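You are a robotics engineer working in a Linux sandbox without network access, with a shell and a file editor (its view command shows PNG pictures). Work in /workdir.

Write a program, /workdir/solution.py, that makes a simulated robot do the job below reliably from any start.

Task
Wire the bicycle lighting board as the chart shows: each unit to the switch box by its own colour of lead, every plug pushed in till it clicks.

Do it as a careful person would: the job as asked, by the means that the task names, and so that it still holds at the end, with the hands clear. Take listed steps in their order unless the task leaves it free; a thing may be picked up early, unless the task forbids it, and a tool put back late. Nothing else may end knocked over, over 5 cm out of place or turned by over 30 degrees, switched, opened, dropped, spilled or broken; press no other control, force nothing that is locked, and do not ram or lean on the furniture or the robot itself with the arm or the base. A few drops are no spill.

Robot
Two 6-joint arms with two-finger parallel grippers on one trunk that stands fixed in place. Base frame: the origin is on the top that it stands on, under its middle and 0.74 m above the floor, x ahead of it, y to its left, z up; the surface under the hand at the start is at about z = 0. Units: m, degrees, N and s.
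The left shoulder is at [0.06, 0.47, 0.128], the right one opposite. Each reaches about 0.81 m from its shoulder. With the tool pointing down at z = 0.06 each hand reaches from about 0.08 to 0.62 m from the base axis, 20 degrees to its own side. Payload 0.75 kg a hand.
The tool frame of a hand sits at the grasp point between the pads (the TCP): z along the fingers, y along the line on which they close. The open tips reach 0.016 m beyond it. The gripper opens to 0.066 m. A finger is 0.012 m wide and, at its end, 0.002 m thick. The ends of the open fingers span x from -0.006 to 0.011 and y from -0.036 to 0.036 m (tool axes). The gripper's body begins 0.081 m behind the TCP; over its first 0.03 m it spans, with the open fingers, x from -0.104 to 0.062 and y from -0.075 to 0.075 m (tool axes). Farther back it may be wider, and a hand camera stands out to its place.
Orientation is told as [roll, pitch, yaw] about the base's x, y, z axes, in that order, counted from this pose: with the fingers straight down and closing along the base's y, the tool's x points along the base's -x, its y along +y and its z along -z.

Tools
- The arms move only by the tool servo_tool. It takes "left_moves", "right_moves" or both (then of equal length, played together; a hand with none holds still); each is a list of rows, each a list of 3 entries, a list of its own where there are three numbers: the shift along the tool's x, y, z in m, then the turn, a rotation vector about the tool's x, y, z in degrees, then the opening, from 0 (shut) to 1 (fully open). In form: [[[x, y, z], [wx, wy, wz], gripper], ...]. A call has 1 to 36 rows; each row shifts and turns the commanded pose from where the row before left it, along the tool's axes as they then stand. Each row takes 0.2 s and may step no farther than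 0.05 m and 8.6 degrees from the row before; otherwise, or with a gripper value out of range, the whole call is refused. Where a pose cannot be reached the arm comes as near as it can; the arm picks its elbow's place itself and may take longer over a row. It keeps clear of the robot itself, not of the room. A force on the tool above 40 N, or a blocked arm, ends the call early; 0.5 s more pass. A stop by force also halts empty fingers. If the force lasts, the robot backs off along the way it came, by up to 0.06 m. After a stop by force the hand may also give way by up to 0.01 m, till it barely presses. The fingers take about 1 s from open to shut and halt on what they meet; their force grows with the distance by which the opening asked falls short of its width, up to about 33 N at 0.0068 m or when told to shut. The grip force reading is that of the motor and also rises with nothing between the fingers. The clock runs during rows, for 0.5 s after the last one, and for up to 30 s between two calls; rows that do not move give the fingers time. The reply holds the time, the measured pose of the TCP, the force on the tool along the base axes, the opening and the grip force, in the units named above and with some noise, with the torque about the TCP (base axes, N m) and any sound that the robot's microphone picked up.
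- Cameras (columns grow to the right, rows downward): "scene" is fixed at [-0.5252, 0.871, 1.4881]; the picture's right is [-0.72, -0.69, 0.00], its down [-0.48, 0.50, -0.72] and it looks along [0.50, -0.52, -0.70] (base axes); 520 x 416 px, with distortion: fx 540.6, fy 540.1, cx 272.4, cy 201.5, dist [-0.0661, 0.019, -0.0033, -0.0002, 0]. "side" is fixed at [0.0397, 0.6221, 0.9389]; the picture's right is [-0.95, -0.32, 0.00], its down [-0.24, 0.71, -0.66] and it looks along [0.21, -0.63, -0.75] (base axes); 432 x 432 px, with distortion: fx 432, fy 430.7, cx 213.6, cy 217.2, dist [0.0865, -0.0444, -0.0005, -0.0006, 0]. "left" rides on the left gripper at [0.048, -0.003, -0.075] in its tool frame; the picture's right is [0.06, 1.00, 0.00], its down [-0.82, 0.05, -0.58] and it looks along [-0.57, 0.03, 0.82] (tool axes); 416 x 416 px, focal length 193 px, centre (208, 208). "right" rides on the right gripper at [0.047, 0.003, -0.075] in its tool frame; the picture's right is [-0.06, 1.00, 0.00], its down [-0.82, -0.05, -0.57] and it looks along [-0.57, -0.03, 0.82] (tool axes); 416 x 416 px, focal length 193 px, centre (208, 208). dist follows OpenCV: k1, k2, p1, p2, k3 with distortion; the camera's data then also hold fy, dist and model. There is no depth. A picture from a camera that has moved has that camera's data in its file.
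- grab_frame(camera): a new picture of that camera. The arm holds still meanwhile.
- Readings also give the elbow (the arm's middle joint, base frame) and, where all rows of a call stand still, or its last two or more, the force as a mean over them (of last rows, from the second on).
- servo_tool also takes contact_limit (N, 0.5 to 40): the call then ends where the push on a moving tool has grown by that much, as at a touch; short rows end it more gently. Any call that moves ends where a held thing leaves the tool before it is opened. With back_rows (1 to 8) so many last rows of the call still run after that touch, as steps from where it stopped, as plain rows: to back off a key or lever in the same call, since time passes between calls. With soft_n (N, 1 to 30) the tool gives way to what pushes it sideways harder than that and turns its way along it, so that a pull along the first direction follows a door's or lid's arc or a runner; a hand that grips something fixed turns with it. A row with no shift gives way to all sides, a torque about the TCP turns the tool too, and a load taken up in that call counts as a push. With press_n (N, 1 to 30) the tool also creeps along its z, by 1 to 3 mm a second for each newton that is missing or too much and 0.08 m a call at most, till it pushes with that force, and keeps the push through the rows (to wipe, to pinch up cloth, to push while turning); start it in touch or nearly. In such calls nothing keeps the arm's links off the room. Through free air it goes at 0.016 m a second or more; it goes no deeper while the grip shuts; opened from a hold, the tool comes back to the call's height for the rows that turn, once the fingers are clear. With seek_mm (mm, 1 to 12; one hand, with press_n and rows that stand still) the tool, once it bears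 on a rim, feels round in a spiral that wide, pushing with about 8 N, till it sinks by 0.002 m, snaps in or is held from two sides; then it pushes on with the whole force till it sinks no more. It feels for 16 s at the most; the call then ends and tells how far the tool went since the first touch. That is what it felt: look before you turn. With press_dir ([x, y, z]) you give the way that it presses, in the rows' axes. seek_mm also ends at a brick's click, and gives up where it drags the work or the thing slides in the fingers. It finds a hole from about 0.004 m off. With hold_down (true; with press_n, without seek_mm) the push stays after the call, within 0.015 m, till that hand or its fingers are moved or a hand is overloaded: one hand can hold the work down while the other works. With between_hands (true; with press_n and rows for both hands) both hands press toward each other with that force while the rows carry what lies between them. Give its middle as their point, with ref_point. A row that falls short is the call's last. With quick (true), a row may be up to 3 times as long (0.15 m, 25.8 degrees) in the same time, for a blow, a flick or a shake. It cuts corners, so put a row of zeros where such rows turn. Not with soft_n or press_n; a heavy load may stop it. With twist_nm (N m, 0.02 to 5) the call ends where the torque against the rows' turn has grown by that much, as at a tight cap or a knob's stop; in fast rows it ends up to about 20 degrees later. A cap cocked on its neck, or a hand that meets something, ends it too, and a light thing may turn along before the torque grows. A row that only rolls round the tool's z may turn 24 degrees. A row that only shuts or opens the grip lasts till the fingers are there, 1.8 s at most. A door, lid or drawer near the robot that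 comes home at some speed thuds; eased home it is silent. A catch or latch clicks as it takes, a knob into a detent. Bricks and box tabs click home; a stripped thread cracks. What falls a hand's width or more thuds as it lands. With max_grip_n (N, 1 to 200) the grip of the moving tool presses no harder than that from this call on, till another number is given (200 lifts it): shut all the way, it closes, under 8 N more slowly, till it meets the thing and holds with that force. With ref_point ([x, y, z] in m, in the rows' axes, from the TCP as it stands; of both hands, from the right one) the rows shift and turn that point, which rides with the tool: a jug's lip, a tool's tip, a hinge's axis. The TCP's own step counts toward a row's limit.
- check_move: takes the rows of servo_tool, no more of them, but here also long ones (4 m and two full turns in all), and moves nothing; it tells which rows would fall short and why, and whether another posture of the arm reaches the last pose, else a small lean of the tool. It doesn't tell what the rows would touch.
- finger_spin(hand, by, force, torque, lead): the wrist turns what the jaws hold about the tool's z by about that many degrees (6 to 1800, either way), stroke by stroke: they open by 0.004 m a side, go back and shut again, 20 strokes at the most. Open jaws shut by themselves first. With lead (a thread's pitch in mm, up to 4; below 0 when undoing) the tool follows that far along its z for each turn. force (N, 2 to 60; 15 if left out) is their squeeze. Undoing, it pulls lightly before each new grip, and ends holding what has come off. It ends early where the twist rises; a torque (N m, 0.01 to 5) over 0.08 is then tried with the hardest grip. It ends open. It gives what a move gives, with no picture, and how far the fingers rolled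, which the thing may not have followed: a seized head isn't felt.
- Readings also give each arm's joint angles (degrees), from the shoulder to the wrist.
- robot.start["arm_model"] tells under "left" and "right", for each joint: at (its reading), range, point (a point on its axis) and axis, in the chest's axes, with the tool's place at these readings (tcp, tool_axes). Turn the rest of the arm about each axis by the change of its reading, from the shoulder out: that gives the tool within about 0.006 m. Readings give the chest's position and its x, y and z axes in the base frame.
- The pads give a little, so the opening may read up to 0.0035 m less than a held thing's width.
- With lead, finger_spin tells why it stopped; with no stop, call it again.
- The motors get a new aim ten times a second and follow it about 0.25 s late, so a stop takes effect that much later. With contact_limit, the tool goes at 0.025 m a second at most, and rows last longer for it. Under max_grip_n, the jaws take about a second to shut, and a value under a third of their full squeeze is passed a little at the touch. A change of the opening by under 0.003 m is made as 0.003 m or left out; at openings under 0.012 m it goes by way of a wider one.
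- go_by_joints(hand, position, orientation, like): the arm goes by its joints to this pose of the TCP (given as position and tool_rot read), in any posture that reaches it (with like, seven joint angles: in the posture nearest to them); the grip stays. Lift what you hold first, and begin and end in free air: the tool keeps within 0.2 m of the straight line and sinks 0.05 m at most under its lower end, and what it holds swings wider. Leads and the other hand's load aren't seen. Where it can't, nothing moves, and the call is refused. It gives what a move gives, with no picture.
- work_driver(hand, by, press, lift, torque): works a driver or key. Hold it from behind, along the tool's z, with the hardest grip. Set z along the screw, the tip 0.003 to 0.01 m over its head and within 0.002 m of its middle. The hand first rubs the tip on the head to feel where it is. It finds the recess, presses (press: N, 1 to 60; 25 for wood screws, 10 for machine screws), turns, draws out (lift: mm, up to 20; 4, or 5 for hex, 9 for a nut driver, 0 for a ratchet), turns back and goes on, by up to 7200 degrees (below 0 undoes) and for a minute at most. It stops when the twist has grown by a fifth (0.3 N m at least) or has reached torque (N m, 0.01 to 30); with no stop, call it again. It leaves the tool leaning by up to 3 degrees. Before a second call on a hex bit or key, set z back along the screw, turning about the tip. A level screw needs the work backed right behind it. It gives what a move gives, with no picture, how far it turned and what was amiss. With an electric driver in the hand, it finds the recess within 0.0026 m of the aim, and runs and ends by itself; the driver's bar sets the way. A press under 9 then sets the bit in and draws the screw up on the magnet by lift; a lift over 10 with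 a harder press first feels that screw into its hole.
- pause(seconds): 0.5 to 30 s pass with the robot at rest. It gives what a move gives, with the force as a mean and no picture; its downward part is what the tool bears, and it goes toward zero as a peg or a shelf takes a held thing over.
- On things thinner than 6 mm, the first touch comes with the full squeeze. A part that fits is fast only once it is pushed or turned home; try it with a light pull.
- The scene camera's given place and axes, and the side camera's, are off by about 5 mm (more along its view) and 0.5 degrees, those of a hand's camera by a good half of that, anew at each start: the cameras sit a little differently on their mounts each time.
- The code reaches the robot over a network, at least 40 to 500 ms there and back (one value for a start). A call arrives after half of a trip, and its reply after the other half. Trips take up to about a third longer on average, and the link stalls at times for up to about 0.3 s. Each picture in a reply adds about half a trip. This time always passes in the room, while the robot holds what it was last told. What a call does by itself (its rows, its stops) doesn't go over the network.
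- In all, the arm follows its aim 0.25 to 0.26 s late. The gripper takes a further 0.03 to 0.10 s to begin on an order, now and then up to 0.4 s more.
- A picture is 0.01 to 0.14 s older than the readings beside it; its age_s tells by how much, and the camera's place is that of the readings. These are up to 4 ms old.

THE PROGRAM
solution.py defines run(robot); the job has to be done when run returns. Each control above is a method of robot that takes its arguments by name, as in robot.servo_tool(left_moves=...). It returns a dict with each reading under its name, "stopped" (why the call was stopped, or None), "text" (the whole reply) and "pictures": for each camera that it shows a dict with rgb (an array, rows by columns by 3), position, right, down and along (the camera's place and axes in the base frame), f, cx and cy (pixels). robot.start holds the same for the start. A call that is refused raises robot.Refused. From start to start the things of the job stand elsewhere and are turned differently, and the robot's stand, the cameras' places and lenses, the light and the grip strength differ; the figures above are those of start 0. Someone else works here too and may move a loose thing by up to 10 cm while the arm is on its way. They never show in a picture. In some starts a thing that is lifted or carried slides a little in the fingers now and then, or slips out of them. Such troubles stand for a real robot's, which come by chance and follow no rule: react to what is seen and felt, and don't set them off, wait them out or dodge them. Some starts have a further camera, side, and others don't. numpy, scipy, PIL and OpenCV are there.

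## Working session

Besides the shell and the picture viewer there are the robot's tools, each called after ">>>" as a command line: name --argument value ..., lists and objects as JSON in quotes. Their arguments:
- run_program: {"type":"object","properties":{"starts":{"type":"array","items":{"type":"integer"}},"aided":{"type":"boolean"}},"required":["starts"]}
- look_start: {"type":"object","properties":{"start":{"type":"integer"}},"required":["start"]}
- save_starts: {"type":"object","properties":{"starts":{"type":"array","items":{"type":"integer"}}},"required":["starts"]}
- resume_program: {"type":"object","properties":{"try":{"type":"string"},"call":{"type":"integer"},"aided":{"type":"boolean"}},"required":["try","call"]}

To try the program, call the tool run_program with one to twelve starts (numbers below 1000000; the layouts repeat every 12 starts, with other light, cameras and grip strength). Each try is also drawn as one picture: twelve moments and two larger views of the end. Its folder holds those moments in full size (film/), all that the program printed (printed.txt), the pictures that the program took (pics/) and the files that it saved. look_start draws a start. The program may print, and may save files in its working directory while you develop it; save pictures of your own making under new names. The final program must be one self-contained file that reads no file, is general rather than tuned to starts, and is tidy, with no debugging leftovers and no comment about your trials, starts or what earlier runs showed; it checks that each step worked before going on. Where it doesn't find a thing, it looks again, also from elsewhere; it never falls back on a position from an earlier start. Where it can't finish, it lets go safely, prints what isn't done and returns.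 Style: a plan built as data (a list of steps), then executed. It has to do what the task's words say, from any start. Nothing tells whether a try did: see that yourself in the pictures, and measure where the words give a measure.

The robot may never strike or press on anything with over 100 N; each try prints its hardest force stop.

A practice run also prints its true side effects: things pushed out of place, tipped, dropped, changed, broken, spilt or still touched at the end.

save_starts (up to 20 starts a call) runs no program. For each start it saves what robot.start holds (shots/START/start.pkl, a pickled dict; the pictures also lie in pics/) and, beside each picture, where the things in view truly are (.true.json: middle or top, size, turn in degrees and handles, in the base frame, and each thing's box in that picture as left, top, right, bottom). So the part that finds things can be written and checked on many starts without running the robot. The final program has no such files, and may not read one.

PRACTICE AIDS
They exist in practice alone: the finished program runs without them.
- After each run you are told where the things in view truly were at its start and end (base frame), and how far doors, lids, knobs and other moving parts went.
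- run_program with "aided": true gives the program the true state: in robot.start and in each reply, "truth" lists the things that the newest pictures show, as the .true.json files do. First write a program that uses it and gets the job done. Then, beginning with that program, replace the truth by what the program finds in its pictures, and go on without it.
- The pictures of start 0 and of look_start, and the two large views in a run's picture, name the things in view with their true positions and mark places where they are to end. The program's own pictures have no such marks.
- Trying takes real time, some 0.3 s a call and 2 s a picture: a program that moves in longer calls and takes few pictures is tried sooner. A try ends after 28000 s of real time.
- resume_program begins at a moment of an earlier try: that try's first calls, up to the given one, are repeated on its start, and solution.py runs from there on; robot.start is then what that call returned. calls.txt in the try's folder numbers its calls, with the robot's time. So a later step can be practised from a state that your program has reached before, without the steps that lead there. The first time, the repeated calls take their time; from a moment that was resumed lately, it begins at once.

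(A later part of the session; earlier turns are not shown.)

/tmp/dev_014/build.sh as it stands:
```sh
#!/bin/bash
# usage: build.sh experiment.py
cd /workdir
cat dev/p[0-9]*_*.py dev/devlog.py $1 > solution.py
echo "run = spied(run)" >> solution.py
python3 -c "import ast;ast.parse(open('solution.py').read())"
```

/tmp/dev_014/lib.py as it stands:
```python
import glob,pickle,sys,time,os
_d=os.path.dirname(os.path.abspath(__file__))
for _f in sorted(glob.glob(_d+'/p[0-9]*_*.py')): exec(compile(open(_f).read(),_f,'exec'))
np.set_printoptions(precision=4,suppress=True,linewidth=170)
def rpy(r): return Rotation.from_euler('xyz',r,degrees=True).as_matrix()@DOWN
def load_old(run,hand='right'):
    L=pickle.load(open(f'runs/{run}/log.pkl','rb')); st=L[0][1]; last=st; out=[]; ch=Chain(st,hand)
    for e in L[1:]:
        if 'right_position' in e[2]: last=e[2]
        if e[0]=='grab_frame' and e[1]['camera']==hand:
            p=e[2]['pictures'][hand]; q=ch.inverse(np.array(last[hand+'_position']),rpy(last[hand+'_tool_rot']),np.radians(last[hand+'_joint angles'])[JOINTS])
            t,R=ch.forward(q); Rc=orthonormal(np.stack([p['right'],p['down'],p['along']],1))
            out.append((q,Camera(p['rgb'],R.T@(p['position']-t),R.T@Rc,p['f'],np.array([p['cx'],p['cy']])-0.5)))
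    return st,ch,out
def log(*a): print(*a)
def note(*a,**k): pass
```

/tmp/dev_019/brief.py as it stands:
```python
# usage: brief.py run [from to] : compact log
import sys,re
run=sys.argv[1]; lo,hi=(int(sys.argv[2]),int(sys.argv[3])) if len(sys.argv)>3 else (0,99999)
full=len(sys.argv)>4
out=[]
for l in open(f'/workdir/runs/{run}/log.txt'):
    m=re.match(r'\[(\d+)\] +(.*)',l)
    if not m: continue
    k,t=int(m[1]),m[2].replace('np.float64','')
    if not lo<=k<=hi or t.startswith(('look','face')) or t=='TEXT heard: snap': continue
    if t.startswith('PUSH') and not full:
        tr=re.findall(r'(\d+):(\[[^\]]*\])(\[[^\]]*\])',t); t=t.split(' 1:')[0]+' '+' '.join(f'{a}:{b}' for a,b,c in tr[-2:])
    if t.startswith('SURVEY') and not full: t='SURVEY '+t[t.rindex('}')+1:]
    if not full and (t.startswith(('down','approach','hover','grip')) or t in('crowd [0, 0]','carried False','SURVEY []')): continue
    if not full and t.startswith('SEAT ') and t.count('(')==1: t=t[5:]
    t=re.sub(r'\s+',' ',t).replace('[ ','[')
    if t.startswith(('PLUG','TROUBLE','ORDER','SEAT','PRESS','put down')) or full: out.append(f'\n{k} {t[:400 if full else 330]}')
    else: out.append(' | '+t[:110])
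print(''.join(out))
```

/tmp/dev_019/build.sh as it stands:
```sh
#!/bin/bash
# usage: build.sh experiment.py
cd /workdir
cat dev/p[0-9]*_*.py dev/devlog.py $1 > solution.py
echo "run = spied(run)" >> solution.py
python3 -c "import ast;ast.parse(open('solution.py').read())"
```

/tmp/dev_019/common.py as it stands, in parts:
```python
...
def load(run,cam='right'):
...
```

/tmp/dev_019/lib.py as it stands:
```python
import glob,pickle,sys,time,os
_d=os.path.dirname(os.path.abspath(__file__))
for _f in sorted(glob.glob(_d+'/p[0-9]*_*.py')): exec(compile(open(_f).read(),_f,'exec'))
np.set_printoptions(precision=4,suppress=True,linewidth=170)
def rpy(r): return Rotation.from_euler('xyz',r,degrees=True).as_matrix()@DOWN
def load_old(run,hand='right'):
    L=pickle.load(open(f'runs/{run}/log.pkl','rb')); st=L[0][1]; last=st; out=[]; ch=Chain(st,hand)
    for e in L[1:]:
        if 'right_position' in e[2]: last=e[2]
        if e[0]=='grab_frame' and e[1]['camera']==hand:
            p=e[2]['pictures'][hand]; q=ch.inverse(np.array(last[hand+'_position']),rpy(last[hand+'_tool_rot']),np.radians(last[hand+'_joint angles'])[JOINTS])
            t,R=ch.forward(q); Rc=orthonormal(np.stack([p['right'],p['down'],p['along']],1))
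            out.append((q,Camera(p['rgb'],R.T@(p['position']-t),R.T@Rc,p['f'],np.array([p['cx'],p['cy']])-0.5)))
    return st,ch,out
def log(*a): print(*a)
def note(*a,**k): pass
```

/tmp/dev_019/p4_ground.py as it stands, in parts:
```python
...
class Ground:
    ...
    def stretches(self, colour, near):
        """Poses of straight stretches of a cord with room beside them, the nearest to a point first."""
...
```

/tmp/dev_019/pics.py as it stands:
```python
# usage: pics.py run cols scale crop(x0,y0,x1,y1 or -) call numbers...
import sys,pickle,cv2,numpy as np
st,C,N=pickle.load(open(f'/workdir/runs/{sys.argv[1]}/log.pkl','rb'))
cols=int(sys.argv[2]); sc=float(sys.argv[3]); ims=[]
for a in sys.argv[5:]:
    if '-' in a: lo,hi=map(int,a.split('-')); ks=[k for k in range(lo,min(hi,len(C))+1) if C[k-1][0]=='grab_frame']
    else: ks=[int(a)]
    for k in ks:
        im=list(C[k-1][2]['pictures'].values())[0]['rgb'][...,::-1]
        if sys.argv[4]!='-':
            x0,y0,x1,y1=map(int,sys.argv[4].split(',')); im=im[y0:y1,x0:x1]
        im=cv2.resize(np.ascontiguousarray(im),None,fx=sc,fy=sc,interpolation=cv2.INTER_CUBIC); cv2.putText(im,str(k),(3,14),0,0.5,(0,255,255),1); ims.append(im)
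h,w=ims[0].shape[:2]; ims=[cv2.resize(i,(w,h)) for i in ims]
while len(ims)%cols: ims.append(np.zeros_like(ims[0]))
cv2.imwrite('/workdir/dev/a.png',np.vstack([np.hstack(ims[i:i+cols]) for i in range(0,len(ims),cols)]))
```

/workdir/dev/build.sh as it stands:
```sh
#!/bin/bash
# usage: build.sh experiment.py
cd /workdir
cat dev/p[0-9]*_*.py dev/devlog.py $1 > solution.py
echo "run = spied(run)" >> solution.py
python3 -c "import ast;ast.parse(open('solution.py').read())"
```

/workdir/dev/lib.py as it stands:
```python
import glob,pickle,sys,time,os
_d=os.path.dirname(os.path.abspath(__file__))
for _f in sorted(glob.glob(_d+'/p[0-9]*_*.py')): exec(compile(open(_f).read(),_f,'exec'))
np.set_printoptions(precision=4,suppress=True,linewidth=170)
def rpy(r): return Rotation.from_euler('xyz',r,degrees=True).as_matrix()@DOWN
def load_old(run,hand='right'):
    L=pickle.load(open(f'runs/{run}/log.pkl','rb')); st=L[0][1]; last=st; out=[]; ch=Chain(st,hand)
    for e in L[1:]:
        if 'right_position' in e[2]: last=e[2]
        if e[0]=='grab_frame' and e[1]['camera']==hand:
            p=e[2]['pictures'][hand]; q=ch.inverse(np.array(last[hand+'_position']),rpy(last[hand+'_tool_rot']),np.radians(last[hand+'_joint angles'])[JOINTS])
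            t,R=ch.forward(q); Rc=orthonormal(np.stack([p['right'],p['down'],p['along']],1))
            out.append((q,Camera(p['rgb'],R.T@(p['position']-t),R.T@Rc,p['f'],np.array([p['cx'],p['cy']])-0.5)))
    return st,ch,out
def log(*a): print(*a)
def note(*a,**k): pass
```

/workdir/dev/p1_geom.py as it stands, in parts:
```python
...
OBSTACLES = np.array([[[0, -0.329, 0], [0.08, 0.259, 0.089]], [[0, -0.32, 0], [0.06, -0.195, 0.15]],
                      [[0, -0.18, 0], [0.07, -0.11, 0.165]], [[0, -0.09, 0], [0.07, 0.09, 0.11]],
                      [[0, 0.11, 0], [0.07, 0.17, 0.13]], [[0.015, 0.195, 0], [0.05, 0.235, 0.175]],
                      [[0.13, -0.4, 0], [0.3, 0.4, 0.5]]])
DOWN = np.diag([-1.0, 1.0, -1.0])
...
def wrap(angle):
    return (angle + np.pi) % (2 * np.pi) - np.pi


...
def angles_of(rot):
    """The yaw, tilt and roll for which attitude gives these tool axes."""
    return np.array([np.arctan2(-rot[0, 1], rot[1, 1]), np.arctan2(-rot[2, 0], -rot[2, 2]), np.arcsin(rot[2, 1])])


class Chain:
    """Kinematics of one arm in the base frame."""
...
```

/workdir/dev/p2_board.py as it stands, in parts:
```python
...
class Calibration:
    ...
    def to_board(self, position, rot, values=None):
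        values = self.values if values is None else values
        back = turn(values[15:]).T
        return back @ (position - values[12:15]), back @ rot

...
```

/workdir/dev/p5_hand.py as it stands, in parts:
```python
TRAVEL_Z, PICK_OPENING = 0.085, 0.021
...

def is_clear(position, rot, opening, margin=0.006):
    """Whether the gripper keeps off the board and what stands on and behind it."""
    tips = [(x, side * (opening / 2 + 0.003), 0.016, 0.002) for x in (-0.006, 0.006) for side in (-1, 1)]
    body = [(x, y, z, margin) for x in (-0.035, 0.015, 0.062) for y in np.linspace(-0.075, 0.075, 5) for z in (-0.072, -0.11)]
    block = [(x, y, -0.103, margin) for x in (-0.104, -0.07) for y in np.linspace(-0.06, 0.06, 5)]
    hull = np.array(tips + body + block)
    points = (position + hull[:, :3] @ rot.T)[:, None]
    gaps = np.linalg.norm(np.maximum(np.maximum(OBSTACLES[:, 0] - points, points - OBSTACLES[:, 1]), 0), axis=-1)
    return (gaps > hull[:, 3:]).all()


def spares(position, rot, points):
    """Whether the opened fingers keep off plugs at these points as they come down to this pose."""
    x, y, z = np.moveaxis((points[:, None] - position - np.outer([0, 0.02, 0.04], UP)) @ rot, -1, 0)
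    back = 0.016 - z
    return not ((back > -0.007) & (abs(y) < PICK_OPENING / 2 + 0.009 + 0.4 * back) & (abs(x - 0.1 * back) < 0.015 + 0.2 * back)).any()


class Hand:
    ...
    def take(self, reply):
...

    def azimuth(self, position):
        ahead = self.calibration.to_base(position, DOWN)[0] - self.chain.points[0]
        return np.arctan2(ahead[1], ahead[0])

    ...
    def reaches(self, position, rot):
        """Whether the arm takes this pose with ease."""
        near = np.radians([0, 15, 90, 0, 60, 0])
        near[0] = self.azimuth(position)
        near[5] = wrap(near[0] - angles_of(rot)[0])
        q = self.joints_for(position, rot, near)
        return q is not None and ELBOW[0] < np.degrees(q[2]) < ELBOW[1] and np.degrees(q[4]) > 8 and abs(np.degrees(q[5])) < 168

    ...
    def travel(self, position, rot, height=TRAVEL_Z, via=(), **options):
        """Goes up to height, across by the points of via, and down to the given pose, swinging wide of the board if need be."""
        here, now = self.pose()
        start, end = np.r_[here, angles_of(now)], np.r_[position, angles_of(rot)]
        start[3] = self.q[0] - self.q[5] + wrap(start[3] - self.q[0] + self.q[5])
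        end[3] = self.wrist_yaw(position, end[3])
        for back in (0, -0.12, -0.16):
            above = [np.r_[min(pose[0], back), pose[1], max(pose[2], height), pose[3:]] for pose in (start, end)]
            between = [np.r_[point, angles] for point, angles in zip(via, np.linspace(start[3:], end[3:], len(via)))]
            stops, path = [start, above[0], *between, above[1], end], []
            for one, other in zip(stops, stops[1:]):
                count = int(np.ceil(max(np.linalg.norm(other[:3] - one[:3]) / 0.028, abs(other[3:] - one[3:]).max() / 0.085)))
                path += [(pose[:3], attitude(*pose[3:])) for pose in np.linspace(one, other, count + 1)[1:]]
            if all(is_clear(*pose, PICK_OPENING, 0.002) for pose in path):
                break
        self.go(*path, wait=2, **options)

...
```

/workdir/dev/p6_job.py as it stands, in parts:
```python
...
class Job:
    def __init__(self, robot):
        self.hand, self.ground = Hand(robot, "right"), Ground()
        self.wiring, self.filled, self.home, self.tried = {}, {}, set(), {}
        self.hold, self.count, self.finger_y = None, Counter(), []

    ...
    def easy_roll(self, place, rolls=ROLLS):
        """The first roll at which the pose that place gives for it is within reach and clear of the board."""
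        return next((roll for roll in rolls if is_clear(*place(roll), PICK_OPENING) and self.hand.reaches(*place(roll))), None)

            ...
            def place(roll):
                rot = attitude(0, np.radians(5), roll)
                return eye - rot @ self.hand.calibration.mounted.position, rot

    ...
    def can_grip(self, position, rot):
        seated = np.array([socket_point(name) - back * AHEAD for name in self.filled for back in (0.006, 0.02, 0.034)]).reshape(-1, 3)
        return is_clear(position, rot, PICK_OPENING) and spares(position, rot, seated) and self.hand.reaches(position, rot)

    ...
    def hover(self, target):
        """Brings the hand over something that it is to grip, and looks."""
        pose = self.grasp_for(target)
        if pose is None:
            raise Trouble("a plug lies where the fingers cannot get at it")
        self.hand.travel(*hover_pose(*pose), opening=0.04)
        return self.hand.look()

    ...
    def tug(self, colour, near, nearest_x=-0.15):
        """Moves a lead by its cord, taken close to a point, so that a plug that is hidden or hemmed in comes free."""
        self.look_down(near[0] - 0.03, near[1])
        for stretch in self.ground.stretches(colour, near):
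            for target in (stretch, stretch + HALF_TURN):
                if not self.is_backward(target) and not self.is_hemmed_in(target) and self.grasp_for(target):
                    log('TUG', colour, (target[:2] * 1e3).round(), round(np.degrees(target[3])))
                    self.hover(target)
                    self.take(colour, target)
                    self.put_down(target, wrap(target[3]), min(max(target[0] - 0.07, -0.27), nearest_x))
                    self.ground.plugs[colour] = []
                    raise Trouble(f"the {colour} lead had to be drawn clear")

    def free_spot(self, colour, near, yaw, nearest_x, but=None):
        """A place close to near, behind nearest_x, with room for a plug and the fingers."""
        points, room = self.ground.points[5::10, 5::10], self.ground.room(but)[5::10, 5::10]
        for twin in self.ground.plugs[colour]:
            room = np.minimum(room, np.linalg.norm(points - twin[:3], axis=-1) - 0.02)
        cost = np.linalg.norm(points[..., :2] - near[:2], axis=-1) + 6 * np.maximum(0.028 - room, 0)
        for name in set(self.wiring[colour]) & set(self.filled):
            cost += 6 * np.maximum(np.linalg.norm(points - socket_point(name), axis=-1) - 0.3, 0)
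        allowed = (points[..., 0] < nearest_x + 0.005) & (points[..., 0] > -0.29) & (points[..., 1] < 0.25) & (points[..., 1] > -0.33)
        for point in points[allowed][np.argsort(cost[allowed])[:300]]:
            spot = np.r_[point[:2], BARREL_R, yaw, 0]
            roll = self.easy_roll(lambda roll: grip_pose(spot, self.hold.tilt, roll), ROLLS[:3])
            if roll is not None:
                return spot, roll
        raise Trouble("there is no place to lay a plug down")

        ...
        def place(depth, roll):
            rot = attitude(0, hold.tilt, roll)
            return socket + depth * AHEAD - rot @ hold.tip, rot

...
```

```bash
cd /workdir/dev; cat > t27.py <<'E'
from lib import *
import re,collections
st,C,N=pickle.load(open(f'/workdir/runs/024_start24/log.pkl','rb'))
ch=Chain(st,'right'); ax=ch.points[0]; print(ch.points)
D=[d for k,kind,d in N]
print(collections.Counter(re.findall(r'row \d+: [^;]*',d['text'])[0] for d in D if 'short' in d['text']))
bad=np.array(['short' in d['text'] for d in D])
body=np.array([(x,y,z) for x in (-0.035,0.015,0.062) for y in np.linspace(-0.075,0.075,5) for z in (-0.072,-0.11)]+[(x,y,-0.103) for x in (-0.104,-0.07) for y in np.linspace(-0.06,0.06,5)]+[(0,y,0.016) for y in (-0.013,0.013)])
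def feats(hull): 
    return np.array([np.linalg.norm((d['p']+hull@d['rot'].T-ax)[:,:2],axis=1).min() for d in D])
def rep(name,f):
    o=np.sort(f[bad])[::-1]
    print(name,'worst bad',o[:6].round(3),'good lost at that',(f[~bad]<o[0]).sum(),'at 3rd',(f[~bad]<o[2]).sum(),'of',(~bad).sum())
rep('hull',feats(body))
rep('tcp',feats(np.zeros((1,3))))
best=[]
for x in np.arange(0,0.09,0.01):
  for z in np.arange(-0.06,-0.2,-0.02):
    for w in (0,0.02,0.04,0.06,0.075):
      for extra in (0,0.01,0.02,0.03,-0.01,-0.02):
        f=np.minimum(feats(np.array([(x,w,z),(x,-w,z),(x,0,z)])),feats(np.array([(-0.09,0,-0.1),(0,0,0),(0,0.06,-0.08),(0,-0.06,-0.08)]))+extra); o=np.sort(f[bad])[::-1]
        best.append(((f[~bad]<o[1]).sum(),x,z,w,extra,o[:3].round(3)))
for b in sorted(best,key=lambda b:b[0])[:5]: print(b)
f=feats(body)
for i in np.argsort(-f*bad)[:8]:
    d=D[i]; v=d['p']-ax; az=np.arctan2(v[1],v[0]); a=angles_of(d['rot']); print(round(f[i],3),'r %.3f z %.2f az %d rel %d tilt %d roll %d'%(np.hypot(*v[:2]),d['p'][2],np.degrees(az),np.degrees(wrap(a[0]-az)),*np.degrees(a[1:]).round()),d['text'][30:130])
E
python3 t27.py
```

```text
[[ 0.0601 -0.4699  0.0799]
 [ 0.0601 -0.4699  0.1279]
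 [-0.0003 -0.487   0.4273]
 [ 0.1875 -0.4338  0.4707]
 [ 0.2814 -0.4071  0.4924]
 [ 0.2804 -0.4076  0.3876]]
Counter({"row 4: the arm would meet the robot's body": 127})
hull worst bad [0.1   0.099 0.098 0.098 0.096 0.095] good lost at that 137 at 3rd 130 of 373
tcp worst bad [0.213 0.196 0.186 0.183 0.18  0.175] good lost at that 211 at 3rd 123 of 373
(np.int64(79), np.float64(0.0), np.float64(-0.06), 0, 0.03, array([0.161, 0.16 , 0.16 ]))
(np.int64(80), np.float64(0.0), np.float64(-0.06), 0.02, 0.03, array([0.158, 0.156, 0.155]))
(np.int64(83), np.float64(0.0), np.float64(-0.08), 0.02, 0.03, array([0.158, 0.157, 0.155]))
(np.int64(84), np.float64(0.01), np.float64(-0.06), 0.02, 0.03, array([0.158, 0.156, 0.155]))
(np.int64(84), np.float64(0.01), np.float64(-0.06), 0.04, 0.02, array([0.148, 0.146, 0.146]))
0.1 r 0.213 z 0.02 az 83 rel -71 tilt 27 roll 20 ow 4 (row 4: the arm would meet the robot's body; short by 0.006 m and 0.0 degrees; no clear posture
0.099 r 0.196 z 0.02 az 73 rel 62 tilt 35 roll 0 ow 4 (row 4: the arm would meet the robot's body; short by 0.003 m and 0.0 degrees; no clear posture
0.098 r 0.186 z 0.02 az 22 rel 101 tilt 20 roll -10 ow 4 (row 4: the arm would meet the robot's body; short by 0.005 m and 0.0 degrees; no clear posture
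0.098 r 0.124 z 0.06 az -7 rel -155 tilt 35 roll -20 ow 4 (row 4: the arm would meet the robot's body; short by 0.011 m and 0.0 degrees; no clear posture
0.096 r 0.145 z 0.02 az 19 rel 81 tilt 27 roll 20 ow 4 (row 4: the arm would meet the robot's body; short by 0.018 m and 0.0 degrees; no clear posture
0.095 r 0.155 z 0.02 az 23 rel -96 tilt 20 roll -10 ow 4 (row 4: the arm would meet the robot's body; short by 0.014 m and 0.0 degrees; no clear posture
0.09 r 0.154 z 0.02 az 97 rel -103 tilt 10 roll -10 ow 4 (row 4: the arm would meet the robot's body; short by 0.007 m and 0.0 degrees; no clear posture
0.09 r 0.133 z 0.02 az 93 rel 123 tilt 35 roll 10 ow 4 (row 4: the arm would meet the robot's body; short by 0.008 m and 0.0 degrees; no clear posture
```

```bash
cd /workdir/dev; python3 - <<'E'
s=open('p5_hand.py').read()
old=s[s.index("def is_clear("):s.index("def spares(")]
new='''TIPS = np.array([(x, side * (PICK_OPENING / 2 + 0.003), 0.016) for x in (-0.006, 0.006) for side in (-1, 1)])
BODY = np.array([(x, y, z) for x in (-0.035, 0.015, 0.062) for y in np.linspace(-0.075, 0.075, 5) for z in (-0.072, -0.11)]
                + [(x, y, -0.103) for x in (-0.104, -0.07) for y in np.linspace(-0.06, 0.06, 5)])


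def is_clear(position, rot, margin=0.006):
    """Whether the gripper keeps off the board and what stands on and behind it."""

    def gap(hull):
        points = (position + hull @ rot.T)[:, None]
        return np.linalg.norm(np.maximum(np.maximum(OBSTACLES[:, 0] - points, points - OBSTACLES[:, 1]), 0), axis=-1).min()

    return gap(TIPS) > 0.002 and gap(BODY) > margin


'''
s=s.replace("\n\n\n"+old,"\n"+new)
s=s.replace("is_clear(*pose, PICK_OPENING, 0.002)","is_clear(*pose, 0.002)")
s=s.replace('''        """Whether the arm takes this pose with ease."""
''','''        """Whether the arm takes this pose with ease and without meeting its own shoulder."""
        body = position + BODY @ rot.T
        if (self.from_shoulder(body)[body[:, 2] < 0.2] < 0.1).any():
            return False
''')
s=s.replace('''    def azimuth(self, position):''','''    def from_shoulder(self, points):
        return np.linalg.norm((points - self.calibration.to_board(self.chain.points[0], DOWN)[0])[..., :2], axis=-1)

    def azimuth(self, position):''')
open('p5_hand.py','w').write(s)
s=open('p6_job.py').read()
s=s.replace("is_clear(*place(roll), PICK_OPENING)","is_clear(*place(roll))").replace("is_clear(position, rot, PICK_OPENING)","is_clear(position, rot)")
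s=s.replace('''        allowed = (points[..., 0] < nearest_x + 0.005) & (points[..., 0] > -0.29) & (points[..., 1] < 0.25) & (points[..., 1] > -0.33)
''','''        x, y, _ = np.moveaxis(points, -1, 0)
        allowed = (x > -0.29) & (x < nearest_x + 0.005) & (y > -0.33) & (y < 0.25) & (self.hand.from_shoulder(points) > 0.22)
''')
s=s.replace('''        for stretch in self.ground.stretches(colour, near):
''','''        for stretch in self.ground.stretches(colour, near):
            if any(np.linalg.norm(stretch[:2] - tried) < 0.02 for tried in self.tugged[-3:]):
                continue
''').replace('''                    self.hover(target)
                    self.take(colour, target)
''','''                    self.tugged.append(stretch[:2])
                    self.hover(target)
                    self.take(colour, target)
''').replace("self.hold, self.count, self.finger_y = None, Counter(), []","self.hold, self.count, self.finger_y, self.tugged = None, Counter(), [], []")
open('p6_job.py','w').write(s)
E
sed -n 1,22p p5_hand.py; python3 brief.py 023_start112 318 380 full | grep -v "crowd \[0, 0\]\|in hand\|approach\|PUSH\|carried" | cut -c1-200; python3 pics.py 023_start112 3 1 0,0,416,220 331-337 355-362
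```

```text
TRAVEL_Z, PICK_OPENING = 0.085, 0.021
SLIDE, STALL = np.radians(0.08), np.radians(7)
TIPS = np.array([(x, side * (PICK_OPENING / 2 + 0.003), 0.016) for x in (-0.006, 0.006) for side in (-1, 1)])
BODY = np.array([(x, y, z) for x in (-0.035, 0.015, 0.062) for y in np.linspace(-0.075, 0.075, 5) for z in (-0.072, -0.11)]
                + [(x, y, -0.103) for x in (-0.104, -0.07) for y in np.linspace(-0.06, 0.06, 5)])


def is_clear(position, rot, margin=0.006):
    """Whether the gripper keeps off the board and what stands on and behind it."""

    def gap(hull):
        points = (position + hull @ rot.T)[:, None]
        return np.linalg.norm(np.maximum(np.maximum(OBSTACLES[:, 0] - points, points - OBSTACLES[:, 1]), 0), axis=-1).min()

    return gap(TIPS) > 0.002 and gap(BODY) > margin


def spares(position, rot, points):
    """Whether the opened fingers keep off plugs at these points as they come down to this pose."""
    x, y, z = np.moveaxis((points[:, None] - position - np.outer([0, 0.02, 0.04], UP)) @ rot, -1, 0)

331 SURVEY {'red': [(-166, -130, -73)], 'yellow': [(-142, -98, 8), (-130, -155, 10)], 'blue': [(-230, 239, 18), (-215, 184, 35)], 'white': [(-90, -51, 11), (-222, 41, 40)]} [('red', 'white'), ('red', 
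331 ORDER ['red', 'yellow', 'blue', 'white']
331 PLUG red BATTERY
335 TUG red [-184. -53.] -78
344 down [0.8 0.4 0.2] [-0.3 2.5 4.1] aside [0. 0. 0.] [-78. 20. 0.]
345 grip 0.0026 [-4.4 -0. 14.5] 20.0
346 put down red [-255. -55.] -78
354 TROUBLE the red lead had to be drawn clear
366 SURVEY {'red': [(-225, -108, -88)], 'yellow': [(-142, -98, 10), (-129, -155, 9)], 'blue': [(-230, 239, 17), (-215, 184, 35)], 'white': [(-90, -50, 12), (-221, 45, 44)]} [('red', 'yellow')]
366 ORDER ['red', 'yellow', 'blue', 'white']
366 PLUG red BATTERY
368 crowd [59, 43]
368 crowd [59, 43]
370 hover red [-226. -108.] -88 [-0.6 -0.8] -1 0.51
378 down [-0.3 0.3 1.7] [-3.6 -2.2 9.4] aside [-35. -1. -0.] [-88. 20. 0.]
379 grip 0.0107 [-2.8 -0. 15.8] 20.1
380 put down red [-185. -135.] -58
```

View /workdir/dev/a.png

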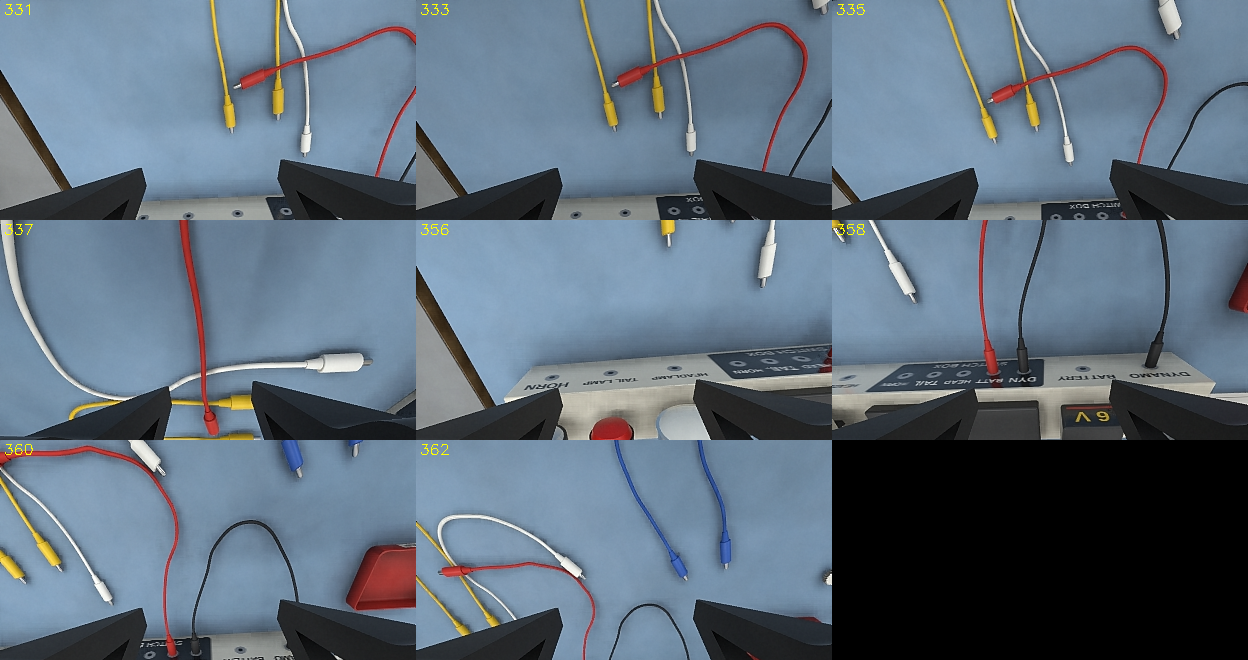

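```bash
cd /workdir/dev; bash build.sh dev/e0.py
```

```text
(no output)
```

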